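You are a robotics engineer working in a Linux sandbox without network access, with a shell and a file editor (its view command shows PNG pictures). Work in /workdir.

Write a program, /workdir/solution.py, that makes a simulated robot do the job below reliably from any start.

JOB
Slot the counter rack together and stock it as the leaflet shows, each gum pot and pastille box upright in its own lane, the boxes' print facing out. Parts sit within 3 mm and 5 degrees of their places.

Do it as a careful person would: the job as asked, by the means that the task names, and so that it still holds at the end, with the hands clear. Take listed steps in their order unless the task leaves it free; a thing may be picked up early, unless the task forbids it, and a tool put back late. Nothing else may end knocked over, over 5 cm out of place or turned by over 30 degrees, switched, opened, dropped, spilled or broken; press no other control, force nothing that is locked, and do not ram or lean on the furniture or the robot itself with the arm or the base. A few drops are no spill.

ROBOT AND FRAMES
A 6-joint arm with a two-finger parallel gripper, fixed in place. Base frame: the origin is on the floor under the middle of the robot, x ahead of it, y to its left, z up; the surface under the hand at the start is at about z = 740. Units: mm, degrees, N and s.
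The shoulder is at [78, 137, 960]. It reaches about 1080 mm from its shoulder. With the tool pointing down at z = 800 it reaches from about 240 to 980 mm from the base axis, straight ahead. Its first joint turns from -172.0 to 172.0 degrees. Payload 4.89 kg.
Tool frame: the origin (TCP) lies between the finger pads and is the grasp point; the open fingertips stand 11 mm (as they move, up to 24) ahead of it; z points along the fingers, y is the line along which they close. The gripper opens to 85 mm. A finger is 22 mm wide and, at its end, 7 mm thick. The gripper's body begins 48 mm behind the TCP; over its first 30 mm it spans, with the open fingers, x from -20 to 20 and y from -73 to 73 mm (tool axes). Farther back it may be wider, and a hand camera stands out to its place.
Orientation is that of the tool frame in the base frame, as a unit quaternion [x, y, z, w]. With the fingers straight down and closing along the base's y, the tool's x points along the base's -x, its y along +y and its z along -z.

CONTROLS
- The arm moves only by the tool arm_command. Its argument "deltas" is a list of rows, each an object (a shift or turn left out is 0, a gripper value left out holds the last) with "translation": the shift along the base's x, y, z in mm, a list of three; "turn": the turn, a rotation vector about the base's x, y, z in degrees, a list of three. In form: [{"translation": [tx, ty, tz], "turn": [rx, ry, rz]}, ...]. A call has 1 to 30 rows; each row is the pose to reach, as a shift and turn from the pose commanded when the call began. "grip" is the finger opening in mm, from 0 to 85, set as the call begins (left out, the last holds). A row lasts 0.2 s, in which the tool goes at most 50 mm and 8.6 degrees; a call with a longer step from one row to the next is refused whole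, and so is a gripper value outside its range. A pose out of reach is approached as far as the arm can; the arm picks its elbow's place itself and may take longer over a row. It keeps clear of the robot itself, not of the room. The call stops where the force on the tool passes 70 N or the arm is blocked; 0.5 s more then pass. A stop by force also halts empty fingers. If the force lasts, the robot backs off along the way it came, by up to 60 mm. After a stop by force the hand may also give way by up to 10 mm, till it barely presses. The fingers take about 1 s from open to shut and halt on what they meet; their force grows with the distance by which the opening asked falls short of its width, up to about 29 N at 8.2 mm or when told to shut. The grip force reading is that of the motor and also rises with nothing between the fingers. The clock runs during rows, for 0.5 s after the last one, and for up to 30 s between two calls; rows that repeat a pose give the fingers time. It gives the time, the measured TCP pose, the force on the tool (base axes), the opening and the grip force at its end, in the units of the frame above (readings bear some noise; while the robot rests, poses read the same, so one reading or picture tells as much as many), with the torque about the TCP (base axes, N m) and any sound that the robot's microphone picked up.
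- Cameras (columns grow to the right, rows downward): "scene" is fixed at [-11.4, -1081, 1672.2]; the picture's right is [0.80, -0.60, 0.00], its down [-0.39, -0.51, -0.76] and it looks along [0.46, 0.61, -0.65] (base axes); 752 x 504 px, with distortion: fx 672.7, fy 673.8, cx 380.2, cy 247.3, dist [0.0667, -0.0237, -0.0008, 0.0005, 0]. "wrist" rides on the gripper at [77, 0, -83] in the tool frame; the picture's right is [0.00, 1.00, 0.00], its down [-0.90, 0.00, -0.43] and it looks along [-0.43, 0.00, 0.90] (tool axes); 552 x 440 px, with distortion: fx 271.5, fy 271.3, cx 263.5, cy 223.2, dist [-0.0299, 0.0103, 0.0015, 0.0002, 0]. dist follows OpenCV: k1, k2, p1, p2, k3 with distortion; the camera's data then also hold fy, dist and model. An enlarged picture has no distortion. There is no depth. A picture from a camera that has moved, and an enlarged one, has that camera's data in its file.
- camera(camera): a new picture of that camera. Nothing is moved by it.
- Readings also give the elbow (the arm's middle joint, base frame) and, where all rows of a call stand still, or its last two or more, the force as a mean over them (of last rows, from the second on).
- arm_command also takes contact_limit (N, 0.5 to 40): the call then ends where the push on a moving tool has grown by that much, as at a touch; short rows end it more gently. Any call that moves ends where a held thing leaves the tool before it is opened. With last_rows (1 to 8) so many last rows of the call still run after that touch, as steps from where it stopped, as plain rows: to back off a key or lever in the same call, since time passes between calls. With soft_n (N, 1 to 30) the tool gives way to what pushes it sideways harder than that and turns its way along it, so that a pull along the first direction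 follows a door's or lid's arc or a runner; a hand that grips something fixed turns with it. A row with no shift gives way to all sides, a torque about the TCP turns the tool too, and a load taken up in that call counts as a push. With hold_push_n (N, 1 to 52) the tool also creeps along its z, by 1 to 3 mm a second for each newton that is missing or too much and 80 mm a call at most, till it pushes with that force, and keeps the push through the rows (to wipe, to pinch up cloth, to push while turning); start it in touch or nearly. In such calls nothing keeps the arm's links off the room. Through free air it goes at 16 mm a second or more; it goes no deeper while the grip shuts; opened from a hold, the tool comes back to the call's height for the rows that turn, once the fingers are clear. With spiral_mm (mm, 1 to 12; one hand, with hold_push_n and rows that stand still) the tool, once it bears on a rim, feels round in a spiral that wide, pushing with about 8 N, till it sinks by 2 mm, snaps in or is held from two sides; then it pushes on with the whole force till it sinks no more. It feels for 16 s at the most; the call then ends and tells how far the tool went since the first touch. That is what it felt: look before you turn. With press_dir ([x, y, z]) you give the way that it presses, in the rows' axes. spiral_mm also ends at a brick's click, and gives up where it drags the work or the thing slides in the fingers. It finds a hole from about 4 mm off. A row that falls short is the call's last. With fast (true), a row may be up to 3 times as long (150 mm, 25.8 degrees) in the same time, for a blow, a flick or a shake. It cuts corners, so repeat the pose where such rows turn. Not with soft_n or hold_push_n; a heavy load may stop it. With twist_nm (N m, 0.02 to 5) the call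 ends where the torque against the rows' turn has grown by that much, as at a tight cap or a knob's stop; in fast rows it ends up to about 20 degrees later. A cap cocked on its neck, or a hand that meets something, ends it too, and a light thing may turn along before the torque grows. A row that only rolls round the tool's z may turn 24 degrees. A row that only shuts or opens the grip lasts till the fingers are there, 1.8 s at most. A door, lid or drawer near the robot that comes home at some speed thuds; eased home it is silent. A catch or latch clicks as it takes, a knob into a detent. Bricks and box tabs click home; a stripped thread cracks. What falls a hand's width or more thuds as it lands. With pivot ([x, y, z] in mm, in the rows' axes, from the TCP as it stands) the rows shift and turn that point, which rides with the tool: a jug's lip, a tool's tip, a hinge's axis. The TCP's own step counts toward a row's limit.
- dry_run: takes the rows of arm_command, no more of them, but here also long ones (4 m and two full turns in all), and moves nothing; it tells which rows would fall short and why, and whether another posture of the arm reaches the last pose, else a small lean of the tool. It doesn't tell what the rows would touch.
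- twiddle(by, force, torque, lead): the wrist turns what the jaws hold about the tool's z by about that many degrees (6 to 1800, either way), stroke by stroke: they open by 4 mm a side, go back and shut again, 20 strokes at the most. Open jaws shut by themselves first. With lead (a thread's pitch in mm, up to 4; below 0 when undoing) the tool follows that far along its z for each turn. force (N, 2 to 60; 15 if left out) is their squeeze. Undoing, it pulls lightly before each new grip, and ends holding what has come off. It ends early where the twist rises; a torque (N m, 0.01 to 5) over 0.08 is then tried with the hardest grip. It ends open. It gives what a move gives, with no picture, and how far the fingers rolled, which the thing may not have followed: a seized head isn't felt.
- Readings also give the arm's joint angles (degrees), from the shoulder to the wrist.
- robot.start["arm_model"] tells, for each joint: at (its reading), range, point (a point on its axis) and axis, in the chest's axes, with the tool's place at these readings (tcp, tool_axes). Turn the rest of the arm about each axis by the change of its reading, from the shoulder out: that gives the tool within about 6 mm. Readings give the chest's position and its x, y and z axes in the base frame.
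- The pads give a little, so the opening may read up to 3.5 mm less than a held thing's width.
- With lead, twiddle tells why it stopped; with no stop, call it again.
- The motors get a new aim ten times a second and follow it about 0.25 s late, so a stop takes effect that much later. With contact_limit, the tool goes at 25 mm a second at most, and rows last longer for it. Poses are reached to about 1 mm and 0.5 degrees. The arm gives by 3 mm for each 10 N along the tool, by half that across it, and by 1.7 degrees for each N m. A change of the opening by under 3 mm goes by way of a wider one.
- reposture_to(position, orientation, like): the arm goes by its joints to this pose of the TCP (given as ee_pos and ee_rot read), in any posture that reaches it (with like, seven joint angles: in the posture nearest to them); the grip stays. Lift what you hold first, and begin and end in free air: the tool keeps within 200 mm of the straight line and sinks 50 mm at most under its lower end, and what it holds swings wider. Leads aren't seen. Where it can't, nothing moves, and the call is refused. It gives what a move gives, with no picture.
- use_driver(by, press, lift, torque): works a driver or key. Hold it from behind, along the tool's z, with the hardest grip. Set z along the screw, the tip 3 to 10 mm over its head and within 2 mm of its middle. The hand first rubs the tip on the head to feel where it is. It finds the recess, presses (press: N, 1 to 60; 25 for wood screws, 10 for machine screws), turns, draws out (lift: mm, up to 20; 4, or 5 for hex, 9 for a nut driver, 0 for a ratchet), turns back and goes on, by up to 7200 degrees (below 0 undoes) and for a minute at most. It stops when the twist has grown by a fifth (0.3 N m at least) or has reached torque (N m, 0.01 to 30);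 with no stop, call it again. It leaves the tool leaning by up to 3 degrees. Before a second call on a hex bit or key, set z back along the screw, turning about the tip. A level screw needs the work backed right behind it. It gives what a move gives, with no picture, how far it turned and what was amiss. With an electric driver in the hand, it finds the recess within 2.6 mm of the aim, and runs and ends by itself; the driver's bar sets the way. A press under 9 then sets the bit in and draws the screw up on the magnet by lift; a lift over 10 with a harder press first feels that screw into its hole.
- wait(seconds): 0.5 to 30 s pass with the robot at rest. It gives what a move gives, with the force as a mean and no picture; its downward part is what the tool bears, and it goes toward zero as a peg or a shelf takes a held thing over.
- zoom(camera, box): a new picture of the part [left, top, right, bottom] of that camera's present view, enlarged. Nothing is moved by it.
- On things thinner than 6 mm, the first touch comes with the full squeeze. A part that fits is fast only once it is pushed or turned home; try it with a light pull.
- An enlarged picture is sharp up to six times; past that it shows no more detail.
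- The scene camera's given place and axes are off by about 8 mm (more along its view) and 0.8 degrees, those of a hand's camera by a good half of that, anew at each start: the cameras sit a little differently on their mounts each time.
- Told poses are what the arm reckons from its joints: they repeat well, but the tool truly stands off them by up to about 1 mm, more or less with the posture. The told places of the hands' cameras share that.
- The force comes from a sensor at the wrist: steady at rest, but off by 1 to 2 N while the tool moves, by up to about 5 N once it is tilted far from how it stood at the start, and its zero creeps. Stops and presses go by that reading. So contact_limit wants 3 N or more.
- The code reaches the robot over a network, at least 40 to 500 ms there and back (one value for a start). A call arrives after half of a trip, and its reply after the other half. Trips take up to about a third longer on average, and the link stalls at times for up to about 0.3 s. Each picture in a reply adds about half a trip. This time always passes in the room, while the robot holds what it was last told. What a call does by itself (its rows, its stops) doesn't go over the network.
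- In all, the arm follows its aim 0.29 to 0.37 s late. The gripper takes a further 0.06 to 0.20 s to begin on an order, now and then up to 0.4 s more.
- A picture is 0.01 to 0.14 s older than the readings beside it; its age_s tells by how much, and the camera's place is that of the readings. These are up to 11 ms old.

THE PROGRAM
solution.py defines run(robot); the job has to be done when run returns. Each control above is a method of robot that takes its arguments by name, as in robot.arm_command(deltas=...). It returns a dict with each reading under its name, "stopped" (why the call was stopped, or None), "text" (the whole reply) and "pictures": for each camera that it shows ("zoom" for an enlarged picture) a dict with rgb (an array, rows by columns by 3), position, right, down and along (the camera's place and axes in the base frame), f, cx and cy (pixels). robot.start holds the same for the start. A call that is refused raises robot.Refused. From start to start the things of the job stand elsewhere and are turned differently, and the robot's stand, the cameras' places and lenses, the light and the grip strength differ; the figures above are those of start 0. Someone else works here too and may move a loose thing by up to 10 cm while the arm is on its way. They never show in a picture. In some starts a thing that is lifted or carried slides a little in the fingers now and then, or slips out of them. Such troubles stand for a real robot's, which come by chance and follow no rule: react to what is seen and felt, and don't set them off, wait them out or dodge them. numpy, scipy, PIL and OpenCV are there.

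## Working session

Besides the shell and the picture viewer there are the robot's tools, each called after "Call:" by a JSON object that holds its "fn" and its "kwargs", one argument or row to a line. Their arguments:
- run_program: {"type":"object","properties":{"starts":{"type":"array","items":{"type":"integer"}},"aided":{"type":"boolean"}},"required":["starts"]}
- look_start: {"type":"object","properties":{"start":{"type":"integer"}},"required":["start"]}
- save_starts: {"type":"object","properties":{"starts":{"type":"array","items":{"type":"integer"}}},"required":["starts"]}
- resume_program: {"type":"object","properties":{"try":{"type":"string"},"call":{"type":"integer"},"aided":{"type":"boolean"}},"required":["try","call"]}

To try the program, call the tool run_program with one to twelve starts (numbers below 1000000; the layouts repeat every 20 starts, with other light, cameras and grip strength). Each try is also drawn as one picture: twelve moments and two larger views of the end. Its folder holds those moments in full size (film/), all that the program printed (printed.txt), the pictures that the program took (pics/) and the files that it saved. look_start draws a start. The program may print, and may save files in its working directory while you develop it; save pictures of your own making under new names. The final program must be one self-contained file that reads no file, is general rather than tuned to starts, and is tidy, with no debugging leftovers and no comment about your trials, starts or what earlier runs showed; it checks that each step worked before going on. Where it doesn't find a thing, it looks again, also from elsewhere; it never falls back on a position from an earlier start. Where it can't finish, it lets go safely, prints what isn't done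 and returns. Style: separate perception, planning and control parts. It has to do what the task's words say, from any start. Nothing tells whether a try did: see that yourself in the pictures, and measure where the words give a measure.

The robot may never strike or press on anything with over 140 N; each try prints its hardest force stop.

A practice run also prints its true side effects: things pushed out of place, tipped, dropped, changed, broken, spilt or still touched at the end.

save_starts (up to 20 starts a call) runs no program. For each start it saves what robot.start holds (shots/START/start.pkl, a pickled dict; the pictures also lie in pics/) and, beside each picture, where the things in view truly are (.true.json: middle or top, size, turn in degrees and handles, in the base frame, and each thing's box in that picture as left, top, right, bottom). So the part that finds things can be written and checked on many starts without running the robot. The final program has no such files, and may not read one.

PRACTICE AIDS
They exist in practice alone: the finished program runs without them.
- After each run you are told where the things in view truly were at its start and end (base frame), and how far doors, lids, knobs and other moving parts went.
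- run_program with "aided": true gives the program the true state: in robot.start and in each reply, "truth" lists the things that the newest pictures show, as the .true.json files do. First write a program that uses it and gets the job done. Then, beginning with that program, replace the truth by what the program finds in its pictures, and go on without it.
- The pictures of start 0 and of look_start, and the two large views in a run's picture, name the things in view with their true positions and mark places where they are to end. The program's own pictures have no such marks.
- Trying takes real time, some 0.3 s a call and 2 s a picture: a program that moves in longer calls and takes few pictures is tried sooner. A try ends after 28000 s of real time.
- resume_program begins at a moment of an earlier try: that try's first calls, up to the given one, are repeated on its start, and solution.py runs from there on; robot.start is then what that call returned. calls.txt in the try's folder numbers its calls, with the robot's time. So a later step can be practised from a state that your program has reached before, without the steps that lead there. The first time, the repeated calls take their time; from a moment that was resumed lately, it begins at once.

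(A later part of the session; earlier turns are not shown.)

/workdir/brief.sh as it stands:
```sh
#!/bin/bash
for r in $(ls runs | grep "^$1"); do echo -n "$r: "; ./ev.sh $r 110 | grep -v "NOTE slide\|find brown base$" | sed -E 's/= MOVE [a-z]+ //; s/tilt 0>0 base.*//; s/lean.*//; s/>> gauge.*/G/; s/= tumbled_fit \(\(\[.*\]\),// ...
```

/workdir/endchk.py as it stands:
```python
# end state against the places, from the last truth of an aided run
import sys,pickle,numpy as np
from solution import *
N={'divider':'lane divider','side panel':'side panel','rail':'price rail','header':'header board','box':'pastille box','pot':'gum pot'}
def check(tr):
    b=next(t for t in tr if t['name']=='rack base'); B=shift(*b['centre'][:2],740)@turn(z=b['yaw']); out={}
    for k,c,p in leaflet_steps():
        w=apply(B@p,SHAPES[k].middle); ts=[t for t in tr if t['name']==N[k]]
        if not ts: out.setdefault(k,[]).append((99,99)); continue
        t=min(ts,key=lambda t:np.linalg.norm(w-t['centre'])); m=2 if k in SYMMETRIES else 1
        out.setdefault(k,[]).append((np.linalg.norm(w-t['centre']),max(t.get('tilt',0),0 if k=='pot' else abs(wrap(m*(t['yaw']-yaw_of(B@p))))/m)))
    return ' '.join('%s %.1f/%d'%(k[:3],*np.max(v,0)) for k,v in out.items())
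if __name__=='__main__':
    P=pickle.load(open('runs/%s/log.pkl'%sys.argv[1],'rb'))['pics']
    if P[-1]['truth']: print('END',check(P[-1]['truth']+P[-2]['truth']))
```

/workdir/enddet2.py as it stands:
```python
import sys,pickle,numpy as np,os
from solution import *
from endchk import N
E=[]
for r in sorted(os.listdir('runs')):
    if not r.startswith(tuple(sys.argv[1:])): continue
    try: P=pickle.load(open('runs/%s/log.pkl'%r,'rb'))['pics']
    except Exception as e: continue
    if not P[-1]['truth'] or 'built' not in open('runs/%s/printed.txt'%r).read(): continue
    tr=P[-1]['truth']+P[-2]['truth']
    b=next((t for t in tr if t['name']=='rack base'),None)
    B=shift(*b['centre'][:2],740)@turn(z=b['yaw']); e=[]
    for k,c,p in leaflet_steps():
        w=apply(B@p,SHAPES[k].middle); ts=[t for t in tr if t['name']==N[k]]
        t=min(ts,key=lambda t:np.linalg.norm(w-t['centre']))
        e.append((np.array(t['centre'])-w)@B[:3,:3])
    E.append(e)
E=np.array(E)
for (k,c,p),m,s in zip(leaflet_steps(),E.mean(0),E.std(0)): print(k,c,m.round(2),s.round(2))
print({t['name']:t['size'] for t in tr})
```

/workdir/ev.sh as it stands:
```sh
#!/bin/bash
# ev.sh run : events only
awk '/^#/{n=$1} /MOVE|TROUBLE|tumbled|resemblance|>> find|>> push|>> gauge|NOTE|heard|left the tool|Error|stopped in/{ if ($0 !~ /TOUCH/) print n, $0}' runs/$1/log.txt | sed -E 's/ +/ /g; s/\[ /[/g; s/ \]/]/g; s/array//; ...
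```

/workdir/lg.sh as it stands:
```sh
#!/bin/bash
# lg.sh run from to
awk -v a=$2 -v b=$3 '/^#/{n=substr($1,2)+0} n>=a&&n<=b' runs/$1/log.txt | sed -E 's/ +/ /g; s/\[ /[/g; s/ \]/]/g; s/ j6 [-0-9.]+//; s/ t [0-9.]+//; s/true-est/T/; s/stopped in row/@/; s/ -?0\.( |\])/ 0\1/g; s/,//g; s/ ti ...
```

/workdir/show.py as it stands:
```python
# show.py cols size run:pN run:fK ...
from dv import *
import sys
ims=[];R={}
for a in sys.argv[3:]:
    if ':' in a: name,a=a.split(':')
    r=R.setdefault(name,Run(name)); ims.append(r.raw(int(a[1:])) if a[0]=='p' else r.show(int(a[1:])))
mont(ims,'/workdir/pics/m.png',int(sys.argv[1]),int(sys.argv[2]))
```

Call:
{"fn": "run_program", "kwargs": {
  "starts": [148,160,161,162,163,164,165,166,167,169,170,171],
  "aided": true
}}

```text
start 148: the program ran to its end; ended at 823 s after 356 calls; force stops 0; side effects: none; picture: runs/036_start148/film.png
truly, at the start (base frame, mm): rack base middle [650.0, -131.0, 761.0], turned -174.0 degrees; side panel middle [597.0, 122.0, 795.0], turned -6.0 degrees; lane divider middle [589.0, 47.0, 778.0], turned -6.0 degrees; lane divider middle [593.0, 84.0, 778.0], turned -6.0 degrees; side panel middle [585.0, 9.0, 795.0], turned -6.0 degrees; price rail middle [714.0, -282.0, 762.0], turned -6.0 degrees; price rail middle [710.0, -320.0, 762.0], turned -6.0 degrees; header board middle [707.0, -357.0, 813.0], turned -6.0 degrees; gum pot middle [442.0, -542.0, 775.0], turned -115.0 degrees; gum pot middle [639.0, -663.0, 775.0], turned -49.0 degrees; gum pot middle [447.0, -434.0, 775.0], turned 88.0 degrees; pastille box middle [422.0, 179.0, 780.0], turned 157.0 degrees; pastille box middle [776.0, 121.0, 780.0], turned -145.0 degrees; pastille box middle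 [704.0, 204.0, 780.0], turned -121.0 degrees; grooved stand middle [591.0, 66.0, 749.0], turned -96.0 degrees
truly, at the end (base frame, mm): rack base middle [650.0, -131.0, 761.0], turned -174.0 degrees; side panel middle [553.0, -142.0, 795.0], turned -84.0 degrees; lane divider middle [683.0, -128.0, 778.0], turned -84.0 degrees; lane divider middle [618.0, -135.0, 778.0], turned -84.0 degrees; side panel middle [748.0, -122.0, 795.0], turned -84.0 degrees; price rail middle [651.0, -133.0, 797.0], turned 6.0 degrees; price rail middle [645.0, -79.0, 772.0], turned 6.0 degrees; header board middle [656.0, -184.0, 848.0], turned 6.0 degrees; gum pot middle [712.0, -98.0, 793.0], turned -109.0 degrees; gum pot middle [648.0, -105.0, 793.0], turned -74.0 degrees; gum pot middle [584.0, -112.0, 793.0], turned 46.0 degrees; pastille box middle [718.0, -152.0, 823.0], turned 6.0 degrees; pastille box middle [654.0, -160.0, 823.0], turned -174.0 degrees; pastille box middle [589.0, -165.0, 823.0], turned -174.0 degrees; leaflet middle [952.0, -163.0, 873.0], turned -92.0 degrees; grooved stand middle [591.0, 66.0, 749.0], turned -96.0 degrees
#356 The rack is built and stocked.

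start 160: the program ran to its end; ended at 880 s after 333 calls; force stops 0; side effects: none; picture: runs/036_start160/film.png
truly, at the start (base frame, mm): rack base middle [570.0, -216.0, 761.0], turned 2.0 degrees; side panel middle [705.0, 53.0, 795.0], turned -27.0 degrees; lane divider middle [670.0, -14.0, 778.0], turned -27.0 degrees; lane divider middle [688.0, 19.0, 778.0], turned -27.0 degrees; side panel middle [653.0, -48.0, 795.0], turned -27.0 degrees; price rail middle [679.0, -395.0, 762.0], turned 34.0 degrees; price rail middle [700.0, -427.0, 762.0], turned 34.0 degrees; header board middle [722.0, -458.0, 813.0], turned 34.0 degrees; gum pot middle [441.0, -526.0, 775.0], turned 79.0 degrees; gum pot middle [625.0, -585.0, 775.0], turned -167.0 degrees; gum pot middle [513.0, -676.0, 775.0], turned -89.0 degrees; pastille box middle [641.0, 270.0, 780.0], turned -69.0 degrees; pastille box middle [703.0, 156.0, 780.0], turned -47.0 degrees; pastille box middle [746.0, -225.0, 780.0], turned 31.0 degrees
truly, at the end (base frame, mm): rack base middle [570.0, -215.0, 761.0], turned 2.0 degrees; side panel middle [668.0, -211.0, 795.0], turned 92.0 degrees; lane divider middle [538.0, -216.0, 778.0], turned 92.0 degrees; lane divider middle [603.0, -214.0, 778.0], turned 92.0 degrees; side panel middle [473.0, -219.0, 795.0], turned 92.0 degrees; price rail middle [570.0, -214.0, 797.0], turned 2.0 degrees; price rail middle [573.0, -268.0, 772.0], turned 2.0 degrees; header board middle [568.0, -162.0, 848.0], turned 2.0 degrees; gum pot middle [507.0, -246.0, 793.0], turned -99.0 degrees; gum pot middle [572.0, -243.0, 793.0], turned -38.0 degrees; gum pot middle [636.0, -241.0, 793.0], turned 43.0 degrees; pastille box middle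 [505.0, -191.0, 823.0], turned -178.0 degrees; pastille box middle [570.0, -189.0, 823.0], turned -178.0 degrees; pastille box middle [635.0, -186.0, 823.0], turned 2.0 degrees; grooved stand middle [701.0, -427.0, 749.0], turned -56.0 degrees; grooved stand middle [679.0, 3.0, 749.0], turned -117.0 degrees
#333 The rack is built and stocked.

start 161: the program ran to its end; ended at 901 s after 349 calls; force stops 0; side effects: none; picture: runs/036_start161/film.png
truly, at the start (base frame, mm): rack base middle [600.0, 236.0, 761.0], turned 31.0 degrees; side panel middle [496.0, 534.0, 795.0], turned 3.0 degrees; lane divider middle [500.0, 458.0, 778.0], turned 3.0 degrees; lane divider middle [498.0, 496.0, 778.0], turned 3.0 degrees; side panel middle [502.0, 420.0, 795.0], turned 3.0 degrees; price rail middle [711.0, 37.0, 762.0], turned 8.0 degrees; price rail middle [716.0, -1.0, 762.0], turned 8.0 degrees; header board middle [721.0, -39.0, 813.0], turned 8.0 degrees; gum pot middle [531.0, -262.0, 775.0], turned -45.0 degrees; gum pot middle [776.0, -268.0, 775.0], turned 61.0 degrees; gum pot middle [589.0, -154.0, 775.0], turned -115.0 degrees; pastille box middle [616.0, 575.0, 780.0], turned -154.0 degrees; pastille box middle [707.0, 502.0, 780.0], turned -73.0 degrees; pastille box middle [538.0, 654.0, 780.0], turned 90.0 degrees; grooved stand middle [499.0, 477.0, 749.0], turned -87.0 degrees
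truly, at the end (base frame, mm): rack base middle [599.0, 238.0, 761.0], turned 31.0 degrees; side panel middle [683.0, 288.0, 795.0], turned 121.0 degrees; lane divider middle [571.0, 221.0, 779.0], turned 121.0 degrees; lane divider middle [627.0, 254.0, 779.0], turned 121.0 degrees; side panel middle [515.0, 188.0, 795.0], turned 121.0 degrees; price rail middle [598.0, 239.0, 797.0], turned 31.0 degrees; price rail middle [627.0, 192.0, 772.0], turned 31.0 degrees; header board middle [572.0, 283.0, 848.0], turned 31.0 degrees; gum pot middle [558.0, 180.0, 793.0], turned 133.0 degrees; gum pot middle [613.0, 213.0, 793.0], turned -171.0 degrees; gum pot middle [668.0, 247.0, 793.0], turned -2.0 degrees; pastille box middle [529.0, 227.0, 823.0], turned 31.0 degrees; pastille box middle [586.0, 261.0, 823.0], turned -149.0 degrees; pastille box middle [640.0, 295.0, 823.0], turned 31.0 degrees; leaflet middle [895.0, 302.0, 873.0], turned -93.0 degrees; grooved stand middle [716.0, -1.0, 749.0], turned -82.0 degrees
#349 The rack is built and stocked.

start 162: the program ran to its end; ended at 825 s after 361 calls; force stops 0; side effects: none; picture: runs/036_start162/film.png
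truly, at the start (base frame, mm): rack base middle [637.0, -205.0, 761.0], turned 20.0 degrees; side panel middle [584.0, 114.0, 795.0], turned 20.0 degrees; lane divider middle [610.0, 43.0, 778.0], turned 20.0 degrees; lane divider middle [597.0, 79.0, 778.0], turned 20.0 degrees; side panel middle [624.0, 7.0, 795.0], turned 20.0 degrees; price rail middle [562.0, -384.0, 762.0], turned -3.0 degrees; price rail middle [560.0, -422.0, 762.0], turned -3.0 degrees; header board middle [558.0, -460.0, 813.0], turned -3.0 degrees; gum pot middle [677.0, -764.0, 775.0], turned 30.0 degrees; gum pot middle [693.0, -653.0, 775.0], turned -104.0 degrees; gum pot middle [606.0, -525.0, 775.0], turned 8.0 degrees; pastille box middle [864.0, 34.0, 780.0], turned -51.0 degrees; pastille box middle [710.0, 235.0, 780.0], turned -172.0 degrees; pastille box middle [844.0, -212.0, 780.0], turned 87.0 degrees; grooved stand middle [560.0, -422.0, 749.0], turned -93.0 degrees
truly, at the end (base frame, mm): rack base middle [637.0, -204.0, 761.0], turned 20.0 degrees; side panel middle [728.0, -170.0, 795.0], turned 110.0 degrees; lane divider middle [606.0, -215.0, 778.0], turned 110.0 degrees; lane divider middle [667.0, -192.0, 778.0], turned 110.0 degrees; side panel middle [545.0, -237.0, 795.0], turned 110.0 degrees; price rail middle [636.0, -203.0, 797.0], turned 20.0 degrees; price rail middle [655.0, -254.0, 772.0], turned 20.0 degrees; header board middle [618.0, -154.0, 848.0], turned 20.0 degrees; gum pot middle [585.0, -251.0, 793.0], turned -160.0 degrees; gum pot middle [646.0, -230.0, 793.0], turned 48.0 degrees; gum pot middle [708.0, -207.0, 793.0], turned 148.0 degrees; pastille box middle [566.0, -199.0, 823.0], turned -160.0 degrees; pastille box middle [628.0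, -178.0, 823.0], turned -160.0 degrees; pastille box middle [689.0, -155.0, 823.0], turned 20.0 degrees; grooved stand middle [560.0, -421.0, 749.0], turned -93.0 degrees; leaflet middle [1004.0, -270.0, 873.0], turned -94.0 degrees
#361 The rack is built and stocked.

start 163: the program ran to its end; ended at 757 s after 350 calls; force stops 0; side effects: none; picture: runs/036_start163/film.png
truly, at the start (base frame, mm): rack base middle [551.0, -123.0, 761.0], turned -84.0 degrees; side panel middle [565.0, 187.0, 795.0], turned 16.0 degrees; lane divider middle [586.0, 114.0, 778.0], turned 16.0 degrees; lane divider middle [575.0, 150.0, 778.0], turned 16.0 degrees; side panel middle [596.0, 77.0, 795.0], turned 16.0 degrees; price rail middle [490.0, -335.0, 762.0], turned 32.0 degrees; price rail middle [510.0, -367.0, 762.0], turned 32.0 degrees; header board middle [530.0, -399.0, 813.0], turned 32.0 degrees; gum pot middle [580.0, -567.0, 775.0], turned 59.0 degrees; gum pot middle [804.0, -174.0, 775.0], turned -48.0 degrees; gum pot middle [728.0, -501.0, 775.0], turned -130.0 degrees; pastille box middle [389.0, 191.0, 780.0], turned 82.0 degrees; pastille box middle [704.0, 27.0, 780.0], turned 49.0 degrees; pastille box middle [724.0, 307.0, 780.0], turned 155.0 degrees; grooved stand middle [510.0, -367.0, 749.0], turned -58.0 degrees; grooved stand middle [580.0, 132.0, 749.0], turned -74.0 degrees
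truly, at the end (base frame, mm): rack base middle [553.0, -123.0, 761.0], turned -84.0 degrees; side panel middle [563.0, -220.0, 795.0], turned 6.0 degrees; lane divider middle [549.0, -91.0, 778.0], turned 6.0 degrees; lane divider middle [556.0, -155.0, 778.0], turned 6.0 degrees; side panel middle [543.0, -26.0, 795.0], turned 6.0 degrees; price rail middle [554.0, -123.0, 797.0], turned -84.0 degrees; price rail middle [500.0, -129.0, 772.0], turned -84.0 degrees; header board middle [605.0, -118.0, 848.0], turned -84.0 degrees; gum pot middle [519.0, -61.0, 793.0], turned 144.0 degrees; gum pot middle [525.0, -126.0, 793.0], turned -45.0 degrees; gum pot middle [531.0, -190.0, 793.0], turned -95.0 degrees; pastille box middle [573.0, -55.0, 823.0], turned 96.0 degrees; pastille box middle [580.0, -121.0, 823.0], turned 96.0 degrees; pastille box middle [586.0, -185.0, 823.0], turned 96.0 degrees; grooved stand middle [580.0, 132.0, 749.0], turned -74.0 degrees; grooved stand middle [510.0, -367.0, 749.0], turned -58.0 degrees
#350 The rack is built and stocked.

start 164: the program ran to its end; ended at 792 s after 332 calls; force stops 0; side effects: none; picture: runs/036_start164/film.png
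truly, at the start (base frame, mm): rack base middle [550.0, -237.0, 761.0], turned -11.0 degrees; side panel middle [641.0, 107.0, 795.0], turned 23.0 degrees; lane divider middle [671.0, 37.0, 778.0], turned 23.0 degrees; lane divider middle [656.0, 72.0, 778.0], turned 23.0 degrees; side panel middle [686.0, 2.0, 795.0], turned 23.0 degrees; price rail middle [824.0, -314.0, 762.0], turned 35.0 degrees; price rail middle [845.0, -345.0, 762.0], turned 35.0 degrees; header board middle [867.0, -376.0, 813.0], turned 35.0 degrees; gum pot middle [610.0, -395.0, 775.0], turned -137.0 degrees; gum pot middle [892.0, -530.0, 775.0], turned -85.0 degrees; gum pot middle [681.0, -572.0, 775.0], turned 123.0 degrees; pastille box middle [750.0, -173.0, 780.0], turned -147.0 degrees; pastille box middle [661.0, 181.0, 780.0], turned 179.0 degrees; pastille box middle [831.0, 131.0, 780.0], turned 142.0 degrees; grooved stand middle [663.0, 54.0, 749.0], turned -67.0 degrees
truly, at the end (base frame, mm): rack base middle [551.0, -235.0, 761.0], turned -11.0 degrees; side panel middle [647.0, -253.0, 795.0], turned 79.0 degrees; lane divider middle [519.0, -228.0, 778.0], turned 79.0 degrees; lane divider middle [583.0, -241.0, 778.0], turned 79.0 degrees; side panel middle [455.0, -216.0, 795.0], turned 79.0 degrees; price rail middle [551.0, -233.0, 797.0], turned -11.0 degrees; price rail middle [541.0, -286.0, 772.0], turned -11.0 degrees; header board middle [561.0, -182.0, 848.0], turned -11.0 degrees; gum pot middle [482.0, -249.0, 793.0], turned 11.0 degrees; gum pot middle [546.0, -261.0, 793.0], turned 33.0 degrees; gum pot middle [609.0, -274.0, 793.0], turned -129.0 degrees; pastille box middle [493.0, -195.0, 823.0], turned 169.0 degrees; pastille box middle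 [557.0, -206.0, 823.0], turned -11.0 degrees; pastille box middle [620.0, -219.0, 823.0], turned -11.0 degrees; grooved stand middle [845.0, -345.0, 749.0], turned -55.0 degrees
#332 The rack is built and stocked.

start 165: the program ran to its end; ended at 2760 s after 1151 calls; force stops 0; side effects: none; picture: runs/036_start165/film.png
truly, at the start (base frame, mm): rack base middle [606.0, -167.0, 761.0], turned 156.0 degrees; side panel middle [626.0, 132.0, 795.0], turned 1.0 degrees; lane divider middle [628.0, 56.0, 778.0], turned 1.0 degrees; lane divider middle [627.0, 94.0, 778.0], turned 1.0 degrees; side panel middle [628.0, 18.0, 795.0], turned 1.0 degrees; price rail middle [756.0, -336.0, 762.0], turned -7.0 degrees; price rail middle [751.0, -374.0, 762.0], turned -7.0 degrees; header board middle [746.0, -412.0, 813.0], turned -7.0 degrees; gum pot middle [870.0, -592.0, 775.0], turned 175.0 degrees; gum pot middle [478.0, -449.0, 775.0], turned -61.0 degrees; gum pot middle [849.0, -516.0, 775.0], turned 31.0 degrees; pastille box middle [840.0, -92.0, 780.0], turned 3.0 degrees; pastille box middle [773.0, 198.0, 780.0], turned -17.0 degrees; pastille box middle [861.0, 47.0, 780.0], turned 97.0 degrees
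truly, at the end (base frame, mm): rack base middle [607.0, -168.0, 761.0], turned 156.0 degrees; side panel middle [518.0, -128.0, 795.0], turned -114.0 degrees; lane divider middle [637.0, -181.0, 778.0], turned -114.0 degrees; lane divider middle [577.0, -154.0, 778.0], turned -114.0 degrees; side panel middle [696.0, -207.0, 795.0], turned -114.0 degrees; price rail middle [606.0, -168.0, 797.0], turned -24.0 degrees; price rail middle [629.0, -119.0, 772.0], turned -24.0 degrees; header board middle [586.0, -216.0, 848.0], turned -24.0 degrees; gum pot middle [678.0, -169.0, 793.0], turned 123.0 degrees; gum pot middle [619.0, -142.0, 793.0], turned -95.0 degrees; gum pot middle [559.0, -116.0, 793.0], turned -62.0 degrees; pastille box middle [656.0, -219.0, 823.0], turned -24.0 degrees; pastille box middle [596.0, -192.0, 823.0], turned 156.0 degrees; pastille box middle [537.0, -166.0, 823.0], turned -24.0 degrees; grooved stand middle [638.0, 72.0, 749.0], turned -97.0 degrees; grooved stand middle [751.0, -374.0, 749.0], turned -97.0 degrees
#1151 The rack is built and stocked.

start 166: the program ran to its end; ended at 1012 s after 383 calls; force stops 0; side effects: none; picture: runs/036_start166/film.png
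truly, at the start (base frame, mm): rack base middle [692.0, -329.0, 761.0], turned 82.0 degrees; side panel middle [419.0, -47.0, 795.0], turned 20.0 degrees; lane divider middle [445.0, -118.0, 778.0], turned 20.0 degrees; lane divider middle [432.0, -82.0, 778.0], turned 20.0 degrees; side panel middle [458.0, -154.0, 795.0], turned 20.0 degrees; price rail middle [620.0, -500.0, 762.0], turned 1.0 degrees; price rail middle [620.0, -538.0, 762.0], turned 1.0 degrees; header board middle [621.0, -576.0, 813.0], turned 1.0 degrees; gum pot middle [552.0, -720.0, 775.0], turned -64.0 degrees; gum pot middle [465.0, -598.0, 775.0], turned -97.0 degrees; gum pot middle [518.0, -388.0, 775.0], turned -94.0 degrees; pastille box middle [719.0, -134.0, 780.0], turned 130.0 degrees; pastille box middle [747.0, -43.0, 780.0], turned 19.0 degrees; pastille box middle [488.0, 53.0, 780.0], turned 174.0 degrees; grooved stand middle [438.0, -100.0, 749.0], turned -70.0 degrees
truly, at the end (base frame, mm): rack base middle [692.0, -329.0, 761.0], turned 82.0 degrees; side panel middle [706.0, -233.0, 795.0], turned 172.0 degrees; lane divider middle [688.0, -361.0, 778.0], turned 172.0 degrees; lane divider middle [697.0, -297.0, 778.0], turned 172.0 degrees; side panel middle [678.0, -426.0, 795.0], turned 172.0 degrees; price rail middle [691.0, -329.0, 797.0], turned -98.0 degrees; price rail middle [745.0, -337.0, 772.0], turned -98.0 degrees; header board middle [640.0, -321.0, 848.0], turned -98.0 degrees; gum pot middle [712.0, -398.0, 793.0], turned -169.0 degrees; gum pot middle [721.0, -333.0, 793.0], turned 163.0 degrees; gum pot middle [730.0, -270.0, 793.0], turned 126.0 degrees; pastille box middle [655.0, -390.0, 823.0], turned 82.0 degrees; pastille box middle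 [664.0, -325.0, 823.0], turned 81.0 degrees; pastille box middle [673.0, -260.0, 823.0], turned -98.0 degrees; leaflet middle [936.0, -392.0, 873.0], turned -85.0 degrees; grooved stand middle [620.0, -538.0, 749.0], turned -89.0 degrees
#383 The rack is built and stocked.

start 167: the program ran to its end; ended at 801 s after 333 calls; force stops 0; side effects: none; picture: runs/036_start167/film.png
truly, at the start (base frame, mm): rack base middle [505.0, -234.0, 761.0], turned -100.0 degrees; side panel middle [527.0, 99.0, 795.0], turned 13.0 degrees; lane divider middle [544.0, 25.0, 778.0], turned 13.0 degrees; lane divider middle [535.0, 62.0, 778.0], turned 13.0 degrees; side panel middle [552.0, -12.0, 795.0], turned 13.0 degrees; price rail middle [682.0, -428.0, 762.0], turned -12.0 degrees; price rail middle [674.0, -465.0, 762.0], turned -12.0 degrees; header board middle [666.0, -503.0, 813.0], turned -12.0 degrees; gum pot middle [496.0, -476.0, 775.0], turned 13.0 degrees; gum pot middle [677.0, -219.0, 775.0], turned 177.0 degrees; gum pot middle [473.0, -619.0, 775.0], turned -172.0 degrees; pastille box middle [805.0, 85.0, 780.0], turned 157.0 degrees; pastille box middle [429.0, 155.0, 780.0], turned 168.0 degrees; pastille box middle [581.0, 206.0, 780.0], turned 121.0 degrees
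truly, at the end (base frame, mm): rack base middle [505.0, -234.0, 761.0], turned -100.0 degrees; side panel middle [488.0, -330.0, 795.0], turned -10.0 degrees; lane divider middle [512.0, -203.0, 778.0], turned -10.0 degrees; lane divider middle [500.0, -267.0, 778.0], turned -10.0 degrees; side panel middle [523.0, -139.0, 795.0], turned -10.0 degrees; price rail middle [507.0, -235.0, 797.0], turned -100.0 degrees; price rail middle [454.0, -225.0, 772.0], turned -100.0 degrees; header board middle [558.0, -244.0, 848.0], turned -100.0 degrees; gum pot middle [490.0, -167.0, 793.0], turned 78.0 degrees; gum pot middle [478.0, -229.0, 793.0], turned 176.0 degrees; gum pot middle [467.0, -293.0, 793.0], turned -132.0 degrees; pastille box middle [545.0, -176.0, 823.0], turned 80.0 degrees; pastille box middle [532.0, -239.0, 823.0], turned 80.0 degrees; pastille box middle [521.0, -304.0, 823.0], turned 79.0 degrees; grooved stand middle [540.0, 43.0, 749.0], turned -77.0 degrees; grooved stand middle [674.0, -466.0, 749.0], turned -102.0 degrees
#333 The rack is built and stocked.

start 169: the program ran to its end; ended at 849 s after 347 calls; force stops 0; side effects: none; picture: runs/036_start169/film.png
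truly, at the start (base frame, mm): rack base middle [622.0, -328.0, 761.0], turned -168.0 degrees; side panel middle [527.0, -47.0, 795.0], turned -20.0 degrees; lane divider middle [502.0, -118.0, 778.0], turned -20.0 degrees; lane divider middle [514.0, -83.0, 778.0], turned -20.0 degrees; side panel middle [489.0, -154.0, 795.0], turned -20.0 degrees; price rail middle [715.0, -541.0, 762.0], turned -6.0 degrees; price rail middle [711.0, -579.0, 762.0], turned -6.0 degrees; header board middle [708.0, -616.0, 813.0], turned -6.0 degrees; gum pot middle [649.0, -750.0, 775.0], turned -13.0 degrees; gum pot middle [512.0, -602.0, 775.0], turned -5.0 degrees; gum pot middle [813.0, -336.0, 775.0], turned 0.0 degrees; pastille box middle [835.0, -263.0, 780.0], turned 147.0 degrees; pastille box middle [570.0, 77.0, 780.0], turned -127.0 degrees; pastille box middle [765.0, -171.0, 780.0], turned -124.0 degrees
truly, at the end (base frame, mm): rack base middle [622.0, -328.0, 761.0], turned -168.0 degrees; side panel middle [527.0, -349.0, 795.0], turned -78.0 degrees; lane divider middle [654.0, -322.0, 778.0], turned -78.0 degrees; lane divider middle [590.0, -335.0, 778.0], turned -78.0 degrees; side panel middle [717.0, -308.0, 795.0], turned -78.0 degrees; price rail middle [622.0, -330.0, 797.0], turned 12.0 degrees; price rail middle [611.0, -277.0, 772.0], turned 12.0 degrees; header board middle [633.0, -380.0, 848.0], turned 12.0 degrees; gum pot middle [679.0, -288.0, 793.0], turned -12.0 degrees; gum pot middle [616.0, -302.0, 793.0], turned -4.0 degrees; gum pot middle [553.0, -316.0, 793.0], turned -69.0 degrees; pastille box middle [692.0, -341.0, 823.0], turned 12.0 degrees; pastille box middle [628.0, -354.0, 823.0], turned -168.0 degrees; pastille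 box middle [564.0, -368.0, 823.0], turned -168.0 degrees; grooved stand middle [508.0, -101.0, 749.0], turned -110.0 degrees; leaflet middle [1005.0, -277.0, 873.0], turned -92.0 degrees
#347 The rack is built and stocked.

start 170: the program ran to its end; ended at 755 s after 333 calls; force stops 0; side effects: none; picture: runs/036_start170/film.png
truly, at the start (base frame, mm): rack base middle [826.0, -311.0, 761.0], turned -164.0 degrees; side panel middle [648.0, -29.0, 795.0], turned -4.0 degrees; lane divider middle [643.0, -105.0, 778.0], turned -4.0 degrees; lane divider middle [645.0, -67.0, 778.0], turned -4.0 degrees; side panel middle [640.0, -143.0, 795.0], turned -4.0 degrees; price rail middle [718.0, -473.0, 762.0], turned 2.0 degrees; price rail middle [719.0, -511.0, 762.0], turned 2.0 degrees; header board middle [720.0, -549.0, 813.0], turned 2.0 degrees; gum pot middle [911.0, -503.0, 775.0], turned 109.0 degrees; gum pot middle [825.0, -718.0, 775.0], turned -125.0 degrees; gum pot middle [543.0, -537.0, 775.0], turned 69.0 degrees; pastille box middle [906.0, 56.0, 780.0], turned -109.0 degrees; pastille box middle [914.0, -138.0, 780.0], turned -90.0 degrees; pastille box middle [750.0, 6.0, 780.0], turned -91.0 degrees; grooved stand middle [644.0, -86.0, 749.0], turned -94.0 degrees
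truly, at the end (base frame, mm): rack base middle [826.0, -312.0, 761.0], turned -164.0 degrees; side panel middle [732.0, -338.0, 795.0], turned -74.0 degrees; lane divider middle [857.0, -302.0, 778.0], turned -74.0 degrees; lane divider middle [795.0, -320.0, 778.0], turned -74.0 degrees; side panel middle [920.0, -284.0, 795.0], turned -74.0 degrees; price rail middle [827.0, -313.0, 797.0], turned 16.0 degrees; price rail middle [812.0, -260.0, 772.0], turned 16.0 degrees; header board middle [840.0, -362.0, 848.0], turned 16.0 degrees; gum pot middle [881.0, -268.0, 793.0], turned 98.0 degrees; gum pot middle [819.0, -285.0, 793.0], turned -149.0 degrees; gum pot middle [758.0, -303.0, 793.0], turned 34.0 degrees; pastille box middle [895.0, -319.0, 823.0], turned -164.0 degrees; pastille box middle [834.0, -337.0, 823.0], turned -164.0 degrees; pastille box middle [771.0, -354.0, 823.0], turned -164.0 degrees; leaflet middle [1114.0, -200.0, 873.0], turned -90.0 degrees; grooved stand middle [644.0, -86.0, 749.0], turned -94.0 degrees
#333 The rack is built and stocked.

start 171: the program ran to its end; ended at 775 s after 344 calls; force stops 0; side effects: none; picture: runs/036_start171/film.png
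truly, at the start (base frame, mm): rack base middle [688.0, -217.0, 761.0], turned -177.0 degrees; side panel middle [584.0, 35.0, 795.0], turned 24.0 degrees; lane divider middle [615.0, -35.0, 778.0], turned 24.0 degrees; lane divider middle [599.0, 0.0, 778.0], turned 24.0 degrees; side panel middle [631.0, -69.0, 795.0], turned 24.0 degrees; price rail middle [783.0, -410.0, 762.0], turned 31.0 degrees; price rail middle [802.0, -443.0, 762.0], turned 31.0 degrees; header board middle [822.0, -475.0, 813.0], turned 31.0 degrees; gum pot middle [662.0, -697.0, 775.0], turned 49.0 degrees; gum pot middle [786.0, -613.0, 775.0], turned -15.0 degrees; gum pot middle [602.0, -613.0, 775.0], turned -151.0 degrees; pastille box middle [903.0, 22.0, 780.0], turned 96.0 degrees; pastille box middle [748.0, 199.0, 780.0], turned -114.0 degrees; pastille box middle [909.0, -235.0, 780.0], turned -148.0 degrees; grooved stand middle [607.0, -17.0, 749.0], turned -66.0 degrees
truly, at the end (base frame, mm): rack base middle [688.0, -218.0, 761.0], turned -177.0 degrees; side panel middle [590.0, -223.0, 795.0], turned -87.0 degrees; lane divider middle [720.0, -217.0, 778.0], turned -87.0 degrees; lane divider middle [655.0, -220.0, 778.0], turned -87.0 degrees; side panel middle [785.0, -213.0, 795.0], turned -87.0 degrees; price rail middle [688.0, -219.0, 797.0], turned 3.0 degrees; price rail middle [685.0, -165.0, 772.0], turned 3.0 degrees; header board middle [691.0, -271.0, 848.0], turned 3.0 degrees; gum pot middle [752.0, -187.0, 793.0], turned 39.0 degrees; gum pot middle [687.0, -190.0, 793.0], turned -52.0 degrees; gum pot middle [622.0, -193.0, 793.0], turned 159.0 degrees; pastille box middle [754.0, -242.0, 823.0], turned 3.0 degrees; pastille box middle [690.0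, -245.0, 823.0], turned -177.0 degrees; pastille box middle [625.0, -249.0, 823.0], turned -177.0 degrees; grooved stand middle [607.0, -17.0, 749.0], turned -66.0 degrees; leaflet middle [1057.0, -292.0, 873.0], turned -89.0 degrees
#344 The rack is built and stocked.
```

```bash
cd /workdir; cat > b2.sh <<'E'
#!/bin/bash
./brief.sh $1 ${2:-1400} | sed -E 's/#[0-9]+ (divider|side panel|rail|header|box|pot) \|/./g; s/#[0-9]+ (rail|header) tilt 0>0 (rail|panel) stand \|/:/; s/ out of the fingers//g; s/#[0-9]+ SND\|//g' | grep -v '^$' | paste - - | sed 's/\t#0//'
E
chmod +x b2.sh; ./b2.sh 036 2600; python3 enddet2.py 036 | sed -n 8,13p
```

```text
036_start148: #14 >> find orange box|.....:.......#292 TROUBLE take the green pot is not where it was|#292 >> find green pot|#302  24, 'e0.14 c0.35')|#309  2, 'e0.78 c0.89')|.. END div 0.9/0 sid 1.6/0 rai 1.0/0 hea 0.5/0 box 2.2/0 pot 2.0/0
036_start160: .....:........ END div 0.7/0 sid 0.8/0 rai 1.2/0 hea 0.2/0 box 1.6/0 pot 1.8/0
036_start161: .....:......#266 TROUBLE take the blue pot is not where it was|#266 >> find blue pot|#276  1, 'e0.86 c0.91')|... END div 0.9/0 sid 0.5/0 rai 0.9/0 hea 0.5/0 box 1.1/0 pot 1.6/0
036_start162: ...#85 G|..:.......#303 TROUBLE take the green pot is not where it was|#303 >> find green pot|#313  1, 'e0.80 c0.84')|.. END div 1.2/0 sid 0.9/0 rai 0.6/0 hea 0.9/0 box 1.7/0 pot 1.0/0
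036_start163: .....:.......#293 TROUBLE take the green pot is not where it was|#293 >> find green pot|#303  1, 'e0.83 c0.88')|.. END div 0.8/0 sid 0.2/0 rai 0.5/0 hea 0.9/0 box 1.0/0 pot 1.7/0
036_start164: .....:........ END div 0.9/0 sid 0.7/0 rai 1.0/0 hea 1.0/0 box 2.3/0 pot 0.9/0
036_start165: .#30 TROUBLE put the white divider slipped|#30 >> find white divider|#40  1, 'e0.94 c0.48')|...#103 TROUBLE put the teal side panel slipped|#103 >> find teal side panel|#113  0, 'e0.81 c0.85')|.#133 G|..#192 TROUBLE put the yellow rail slipped|#192 >> find yellow rail|#202  91, 'e0.82 c0.84')|#202 rail tilt 90>90 panel stand |#219 >> find yellow rail|#229  90, 'e0.73 c0.78')|#229 rail tilt 90>0 panel stand |..#306 G|#344 G|#382 G|#398 G|#401 TROUBLE insert the yellow rail did not go in|.#435 G|#472 G|#509 G|#524 G|#527 TROUBLE insert the yellow rail did not go in|.#562 G|#599 G|#636 G|#653 G|#658 TROUBLE insert the yellow rail did not go in|#673 G|#709 G|#746 G|#762 G|#765 TROUBLE insert the yellow rail did not go in|#768 >> find yellow rail|#778  180, 'e0.89 c0.86')|#778 rail tilt 180>90 panel stand |#780 >> find wood panel stand|#782 = refresh NOTE moved|#782 TROUBLE take things were moved|#782 rail tilt 180>90 panel stand |#798 >> find yellow rail|#808  90, 'e0.87 c0.82')|#808 rail tilt 90>0 panel stand |.#872 >> find yellow rail|#882  0, 'e0.94 c0.84')|.:.....#1023 TROUBLE put the orange box slipped|#1023 >> find orange box|#1033  155, 'e0.38 c0.51')|#1040  7, 'e0.41 c0.64')|#1047  89, 'e0.50 c0.68')|#1057  0, 'e0.96 c0.97')|.... END div 1.0/0 sid 0.7/0 rai 1.4/0 hea 0.7/0 box 0.9/0 pot 1.4/0
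036_start166: .....:.......... END div 0.7/0 sid 0.7/0 rai 0.8/0 hea 0.8/0 box 1.3/1 pot 2.5/0
036_start167: .....:........ END div 1.8/0 sid 1.5/0 rai 1.2/0 hea 1.1/0 box 2.2/1 pot 1.9/0
036_start169: ..#64 G|...:........ END div 0.9/0 sid 0.8/0 rai 0.8/0 hea 0.2/0 box 0.8/0 pot 1.2/0
036_start170: .....:........ END div 1.2/0 sid 1.2/0 rai 1.2/0 hea 1.1/0 box 2.2/0 pot 2.1/0
036_start171: .....:.......#287 TROUBLE take the green pot is not where it was|#287 >> find green pot|#297  2, 'e0.75 c0.89')|.. END div 1.0/0 sid 0.6/0 rai 0.5/0 hea 0.2/0 box 0.6/0 pot 1.2/0
#0 box purple [0.06 0.06 0.  ] [0.62 0.98 0.  ]
#0 box red [0.09 0.03 0.  ] [0.61 1.12 0.  ]
#0 box orange [-0.02  0.17  0.  ] [0.6  1.04 0.  ]
#0 pot blue [-0.6  -0.33 -0.25] [0.74 1.02 0.  ]
#0 pot green [-0.18 -0.44 -0.25] [0.52 0.91 0.  ]
#0 pot pink [ 0.15 -0.21 -0.25] [0.64 0.96 0.  ]
```

```bash
cd /workdir && ./lg.sh 036_start165 202 275 135 | grep -v "^#.* zoom\|refit\|follow\|refresh\|>> \(sink\|look\|insert\|put\|take\)" | head -75; python3 show.py 4 320 036_start165:p197 p199 p201 p202 p224 p226 p228 p229
```

```text
 = tumbled_fit (array([756.89 -337.23 760.62]) 91 'e0.82 c0.84')
 = MOVE yellow rail tilt 90>90 panel stand lean 38>52 w28 [759. -323. 760.] [617. 18. 860.]
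#203 arm 14 {'grip': np.float64(32.5)} [812.0 -330.7 932.6] F [0.3 0.2 1.9] w 32.4 0.0 
#205 arm 5 [812.5 -330.0 818.1] F [1.4 0.2 2.6] w 32.4 0.1 
#206 arm 9 {'cont': 5} [812.8 -330.4 784.3] F [0.8 0.4 2.6] w 32.4 0.0 @ 9: TOUCH
#207 arm 5 [812.8 -330.5 784.3] F [1.1 0.7 2.5] w 32.4 0.1 mean force: [0.74 0.34 2.48]
#208 arm 1 {'grip': 20.0} [812.1 -329.6 784.9] F [1.1 0.0 4.4] w 28.1 19.5 mean force: [1.24 0.01 3.72]
#209 arm 5 {'cont': 12} [812.4 -330.1 798.1] F [0.4 0.4 1.0] w 28.1 19.1 
#210 arm 5 [812.5 -330.1 798.1] F [0.8 0.2 1.2] w 28.1 19.5 mean force: [0.83 0.1 1.21]
#211 arm 27 [631.7 -5.5 961.1] F [-0.5 1.3 0.7] w 28.1 19.6 
#213 arm 26 {'cont': 6} [632.5 -5.6 845.8] F [-0.4 3.0 0.6] w 28.1 19.1 
 fit95 both_views wood panel stand [-0.13 -2.15 0 -0. 0 0.01] e0.64 c0.49 T [-1.3 1.6 0.2] yaw -0.3
 fit96 look_close yellow rail [3.11 0.81 0 0.79 -0.29 -0.24] e0.53 c0.35 T [-1.4 -0.1 0] yaw -13.9 tilt 90/90.2
#216 arm 9 [632.1 -5.0 834.4] F [0.7 2.1 0.7] w 28.1 19.5 mean force: [0.43 2.01 0.44]
#217 arm 25 {'cont': 4} [631.9 -4.8 804.3] F [-0.2 2.0 1.1] w 28.1 19.3 @ 20: TOUCH
#218 arm 1 {'grip': 32.5} [631.9 -4.8 804.3] F [-0.6 2.0 0.8] w 31.9 0.0 mean force: [-0.41 2.22 0.8]
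#219 arm 13 [630.7 -4.8 1006.8] F [0.3 2.2 0.8] w 31.9 0.1 
>> find yellow rail
#220 arm 19 {'grip': 85.0} [651.7 15.0 1079.7] F [-0.5 -0.3 0.1] w 85.2 0.0 
#223 arm 13 {'grip': 85.0} [662.5 46.8 1012.5] F [-0.5 -0.7 0.2] w 85.2 0.1 
#225 arm 13 {'grip': 85.0} [617.8 10.5 1013.0] F [-0.9 -0.1 0.4] w 85.2 0.1 
#227 arm 13 {'grip': 85.0} [644.3 -40.1 1013.0] F [-0.7 0.3 -0.2] w 85.2 0.0 
 = tumbled_fit (array([646.2  11.77 869.81]) 90 'e0.73 c0.78')
 = MOVE yellow rail tilt 90>0 panel stand lean 45>45 w5 [632. 13. 870.] [630. 19. 748.]
#230 arm 19 {'grip': 17.5} [613.9 9.6 1037.0] F [0.6 0.6 1.9] w 17.2 0.1 
#232 arm 7 [615.0 16.0 846.7] F [0.5 0.4 2.6] w 17.2 0.0 
#233 arm 10 {'cont': 5} [615.3 16.7 811.2] F [0.7 0.7 1.6] w 17.2 0.1 
#234 arm 5 [615.3 16.7 811.2] F [0.7 0.3 1.6] w 17.2 0.0 mean force: [0.59 0.24 1.64]
#235 arm 1 {'grip': 0.0} [615.3 16.8 811.1] F [1.2 0.5 2.2] w 4.8 21.5 mean force: [0.91 0.47 1.91]
#236 arm 4 {'cont': 8} [615.2 18.7 811.2] F [0.1 -0.5 2.3] w 4.8 22.4 
#237 arm 5 {'cont': 12} [615.6 19.0 824.7] F [0.6 -0.5 1.7] w 4.8 22.1 
#238 arm 5 [615.6 19.0 824.7] F [0.4 -0.3 1.4] w 4.8 22.5 mean force: [0.44 -0.29 1.53]
#239 arm 20 [571.1 16.9 956.7] F [-1.5 -2.1 -1.4] w 4.8 22.4 
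#241 arm 30 {'cont': 6} [571.5 17.2 819.0] F [-0.8 -1.9 -1.1] w 4.8 22.0 
 fit102 look_close yellow rail [0.11 0.15 0 -0. 0 -0.02] e0.95 c0.94 T [-9.1 -0.3 0.5] yaw -0.0 tilt 180/0.1
#243 arm 9 [571.2 17.1 810.9] F [-1.7 -1.9 -0.4] w 4.8 22.4 mean force: [-1.27 -2.11 -0.57]
#244 arm 25 {'cont': 4} [571.0 17.5 788.5] F [-1.5 -2.2 -0.1] w 4.8 22.4 @ 16: TOUCH
#245 arm 5 [571.0 17.4 788.2] F [-2.4 -2.2 8.3] w 4.8 22.1 mean force: [-2.51 -2.07 8.35]
#246 arm 8 [571.2 17.3 790.9] F [-1.3 -2.7 -1.5] w 4.8 22.4 mean force: [-1.46 -2.69 -1.17]
 fit105 look_close yellow rail [-0.16 0.12 0 -0. 0 -0.19] e0.86 c0.97 T [-10. 0 1.5] yaw 0.2 tilt 180/0.1
#248 arm 14 {'cont': 4} [571.4 17.5 788.3] F [-1.0 -1.8 -0.7] w 4.8 21.8 @ 5: TOUCH
#249 arm 8 [571.0 17.1 786.5] F [-3.9 -2.2 10.2] w 4.8 22.4 mean force: [-4.26 -2.35 10.55]
#250 arm 5 [569.9 17.3 786.3] F [-0.8 -1.8 -0.1] w 4.8 22.3 mean force: [-0.65 -2.17 0.1]
#251 arm 12 {'cont': 4} [569.9 17.2 786.3] F [-0.6 -2.6 -0.2] w 4.8 22.9 @ 4: TOUCH
#252 arm 8 [569.2 17.5 782.7] F [-4.8 -3.9 10.3] w 4.8 21.9 mean force: [-4.88 -3.54 10.51]
#253 arm 5 [568.5 16.8 782.6] F [-2.4 -2.5 0.1] w 4.8 22.4 mean force: [-2.11 -2.6 0.36]
#254 arm 9 {'cont': 4} [568.6 16.8 782.6] F [-0.9 -2.3 0.3] w 4.8 22.2 @ 4: TOUCH
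#255 arm 1 {'grip': 9.5} [568.6 16.7 782.6] F [-1.0 -2.4 -0.8] w 10.0 0.0 mean force: [-1.13 -2.5 -0.59]
#256 arm 5 [568.8 16.8 827.4] F [-0.9 -2.7 -1.3] w 10.0 0.0 
 = MOVE yellow rail tilt 0>0 base lean 0>0 w5 [630. 19. 762.] [608. -169. 783.]
#257 arm 13 {'grip': 9.5} [629.6 18.3 933.4] F [-1.0 -0.3 0.7] w 10.0 0.0 
#260 arm 5 [630.9 18.2 819.3] F [0.1 -0.1 0.5] w 10.0 0.0 
#261 arm 9 {'cont': 5} [631.3 18.3 784.9] F [-0.4 -0.1 1.2] w 10.0 0.0 
#262 arm 5 [631.2 18.4 784.9] F [-0.5 -0.5 1.0] w 10.0 0.1 mean force: [-0.88 -0.24 1.08]
#263 arm 1 {'grip': 0.0} [631.3 18.4 784.9] F [-0.7 -0.2 0.7] w 4.8 22.5 mean force: [-0.67 -0.16 0.91]
#264 arm 5 {'cont': 12} [631.5 18.7 798.3] F [-0.5 -0.3 -0.2] w 4.8 22.7 
#265 arm 5 [631.6 18.7 798.3] F [-0.1 -0.1 0.0] w 4.8 22.1 mean force: [-0.29 0.09 -0.35]
#266 arm 13 [607.9 -169.4 939.7] F [-0.8 -0.3 -0.1] w 4.8 22.4 
#268 arm 13 {'cont': 6} [608.1 -169.3 885.3] F [-0.5 -0.6 -0.3] w 4.8 22.6 
 fit117 look_close yellow rail [0.02 0.38 0 -0. 0 -0.15] e0.53 c1.00 T [-10.9 -0.4 10.7] yaw 0.5 tilt 180/0.3
#270 arm 8 [608.2 -169.1 877.8] F [-0.6 -0.1 0.1] w 4.8 22.3 mean force: [-0.56 -0.25 -0.07]
#271 arm 30 {'cont': 4} [607.1 -168.9 826.3] F [-0.7 -0.2 0.2] w 4.8 22.2 
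#272 arm 10 {'cont': 4} [607.7 -168.9 822.6] F [-0.7 -0.2 1.4] w 4.8 22.5 @ 5: TOUCH
>> press_home
#273 arm 8 [608.2 -169.2 822.6] F [-3.9 1.9 16.9] w 4.8 22.7 mean force: [-3.69 1.78 16.61]
#274 arm 8 [607.6 -168.5 822.6] F [-0.7 0.6 0.1] w 4.8 22.3 mean force: [-0.65 0.02 0.26]
#275 arm 1 {'grip': 9.5} [607.6 -168.5 822.6] F [-0.5 -0.1 0.1] w 10.0 0.0 mean force: [-0.67 0.02 -0.09]
```

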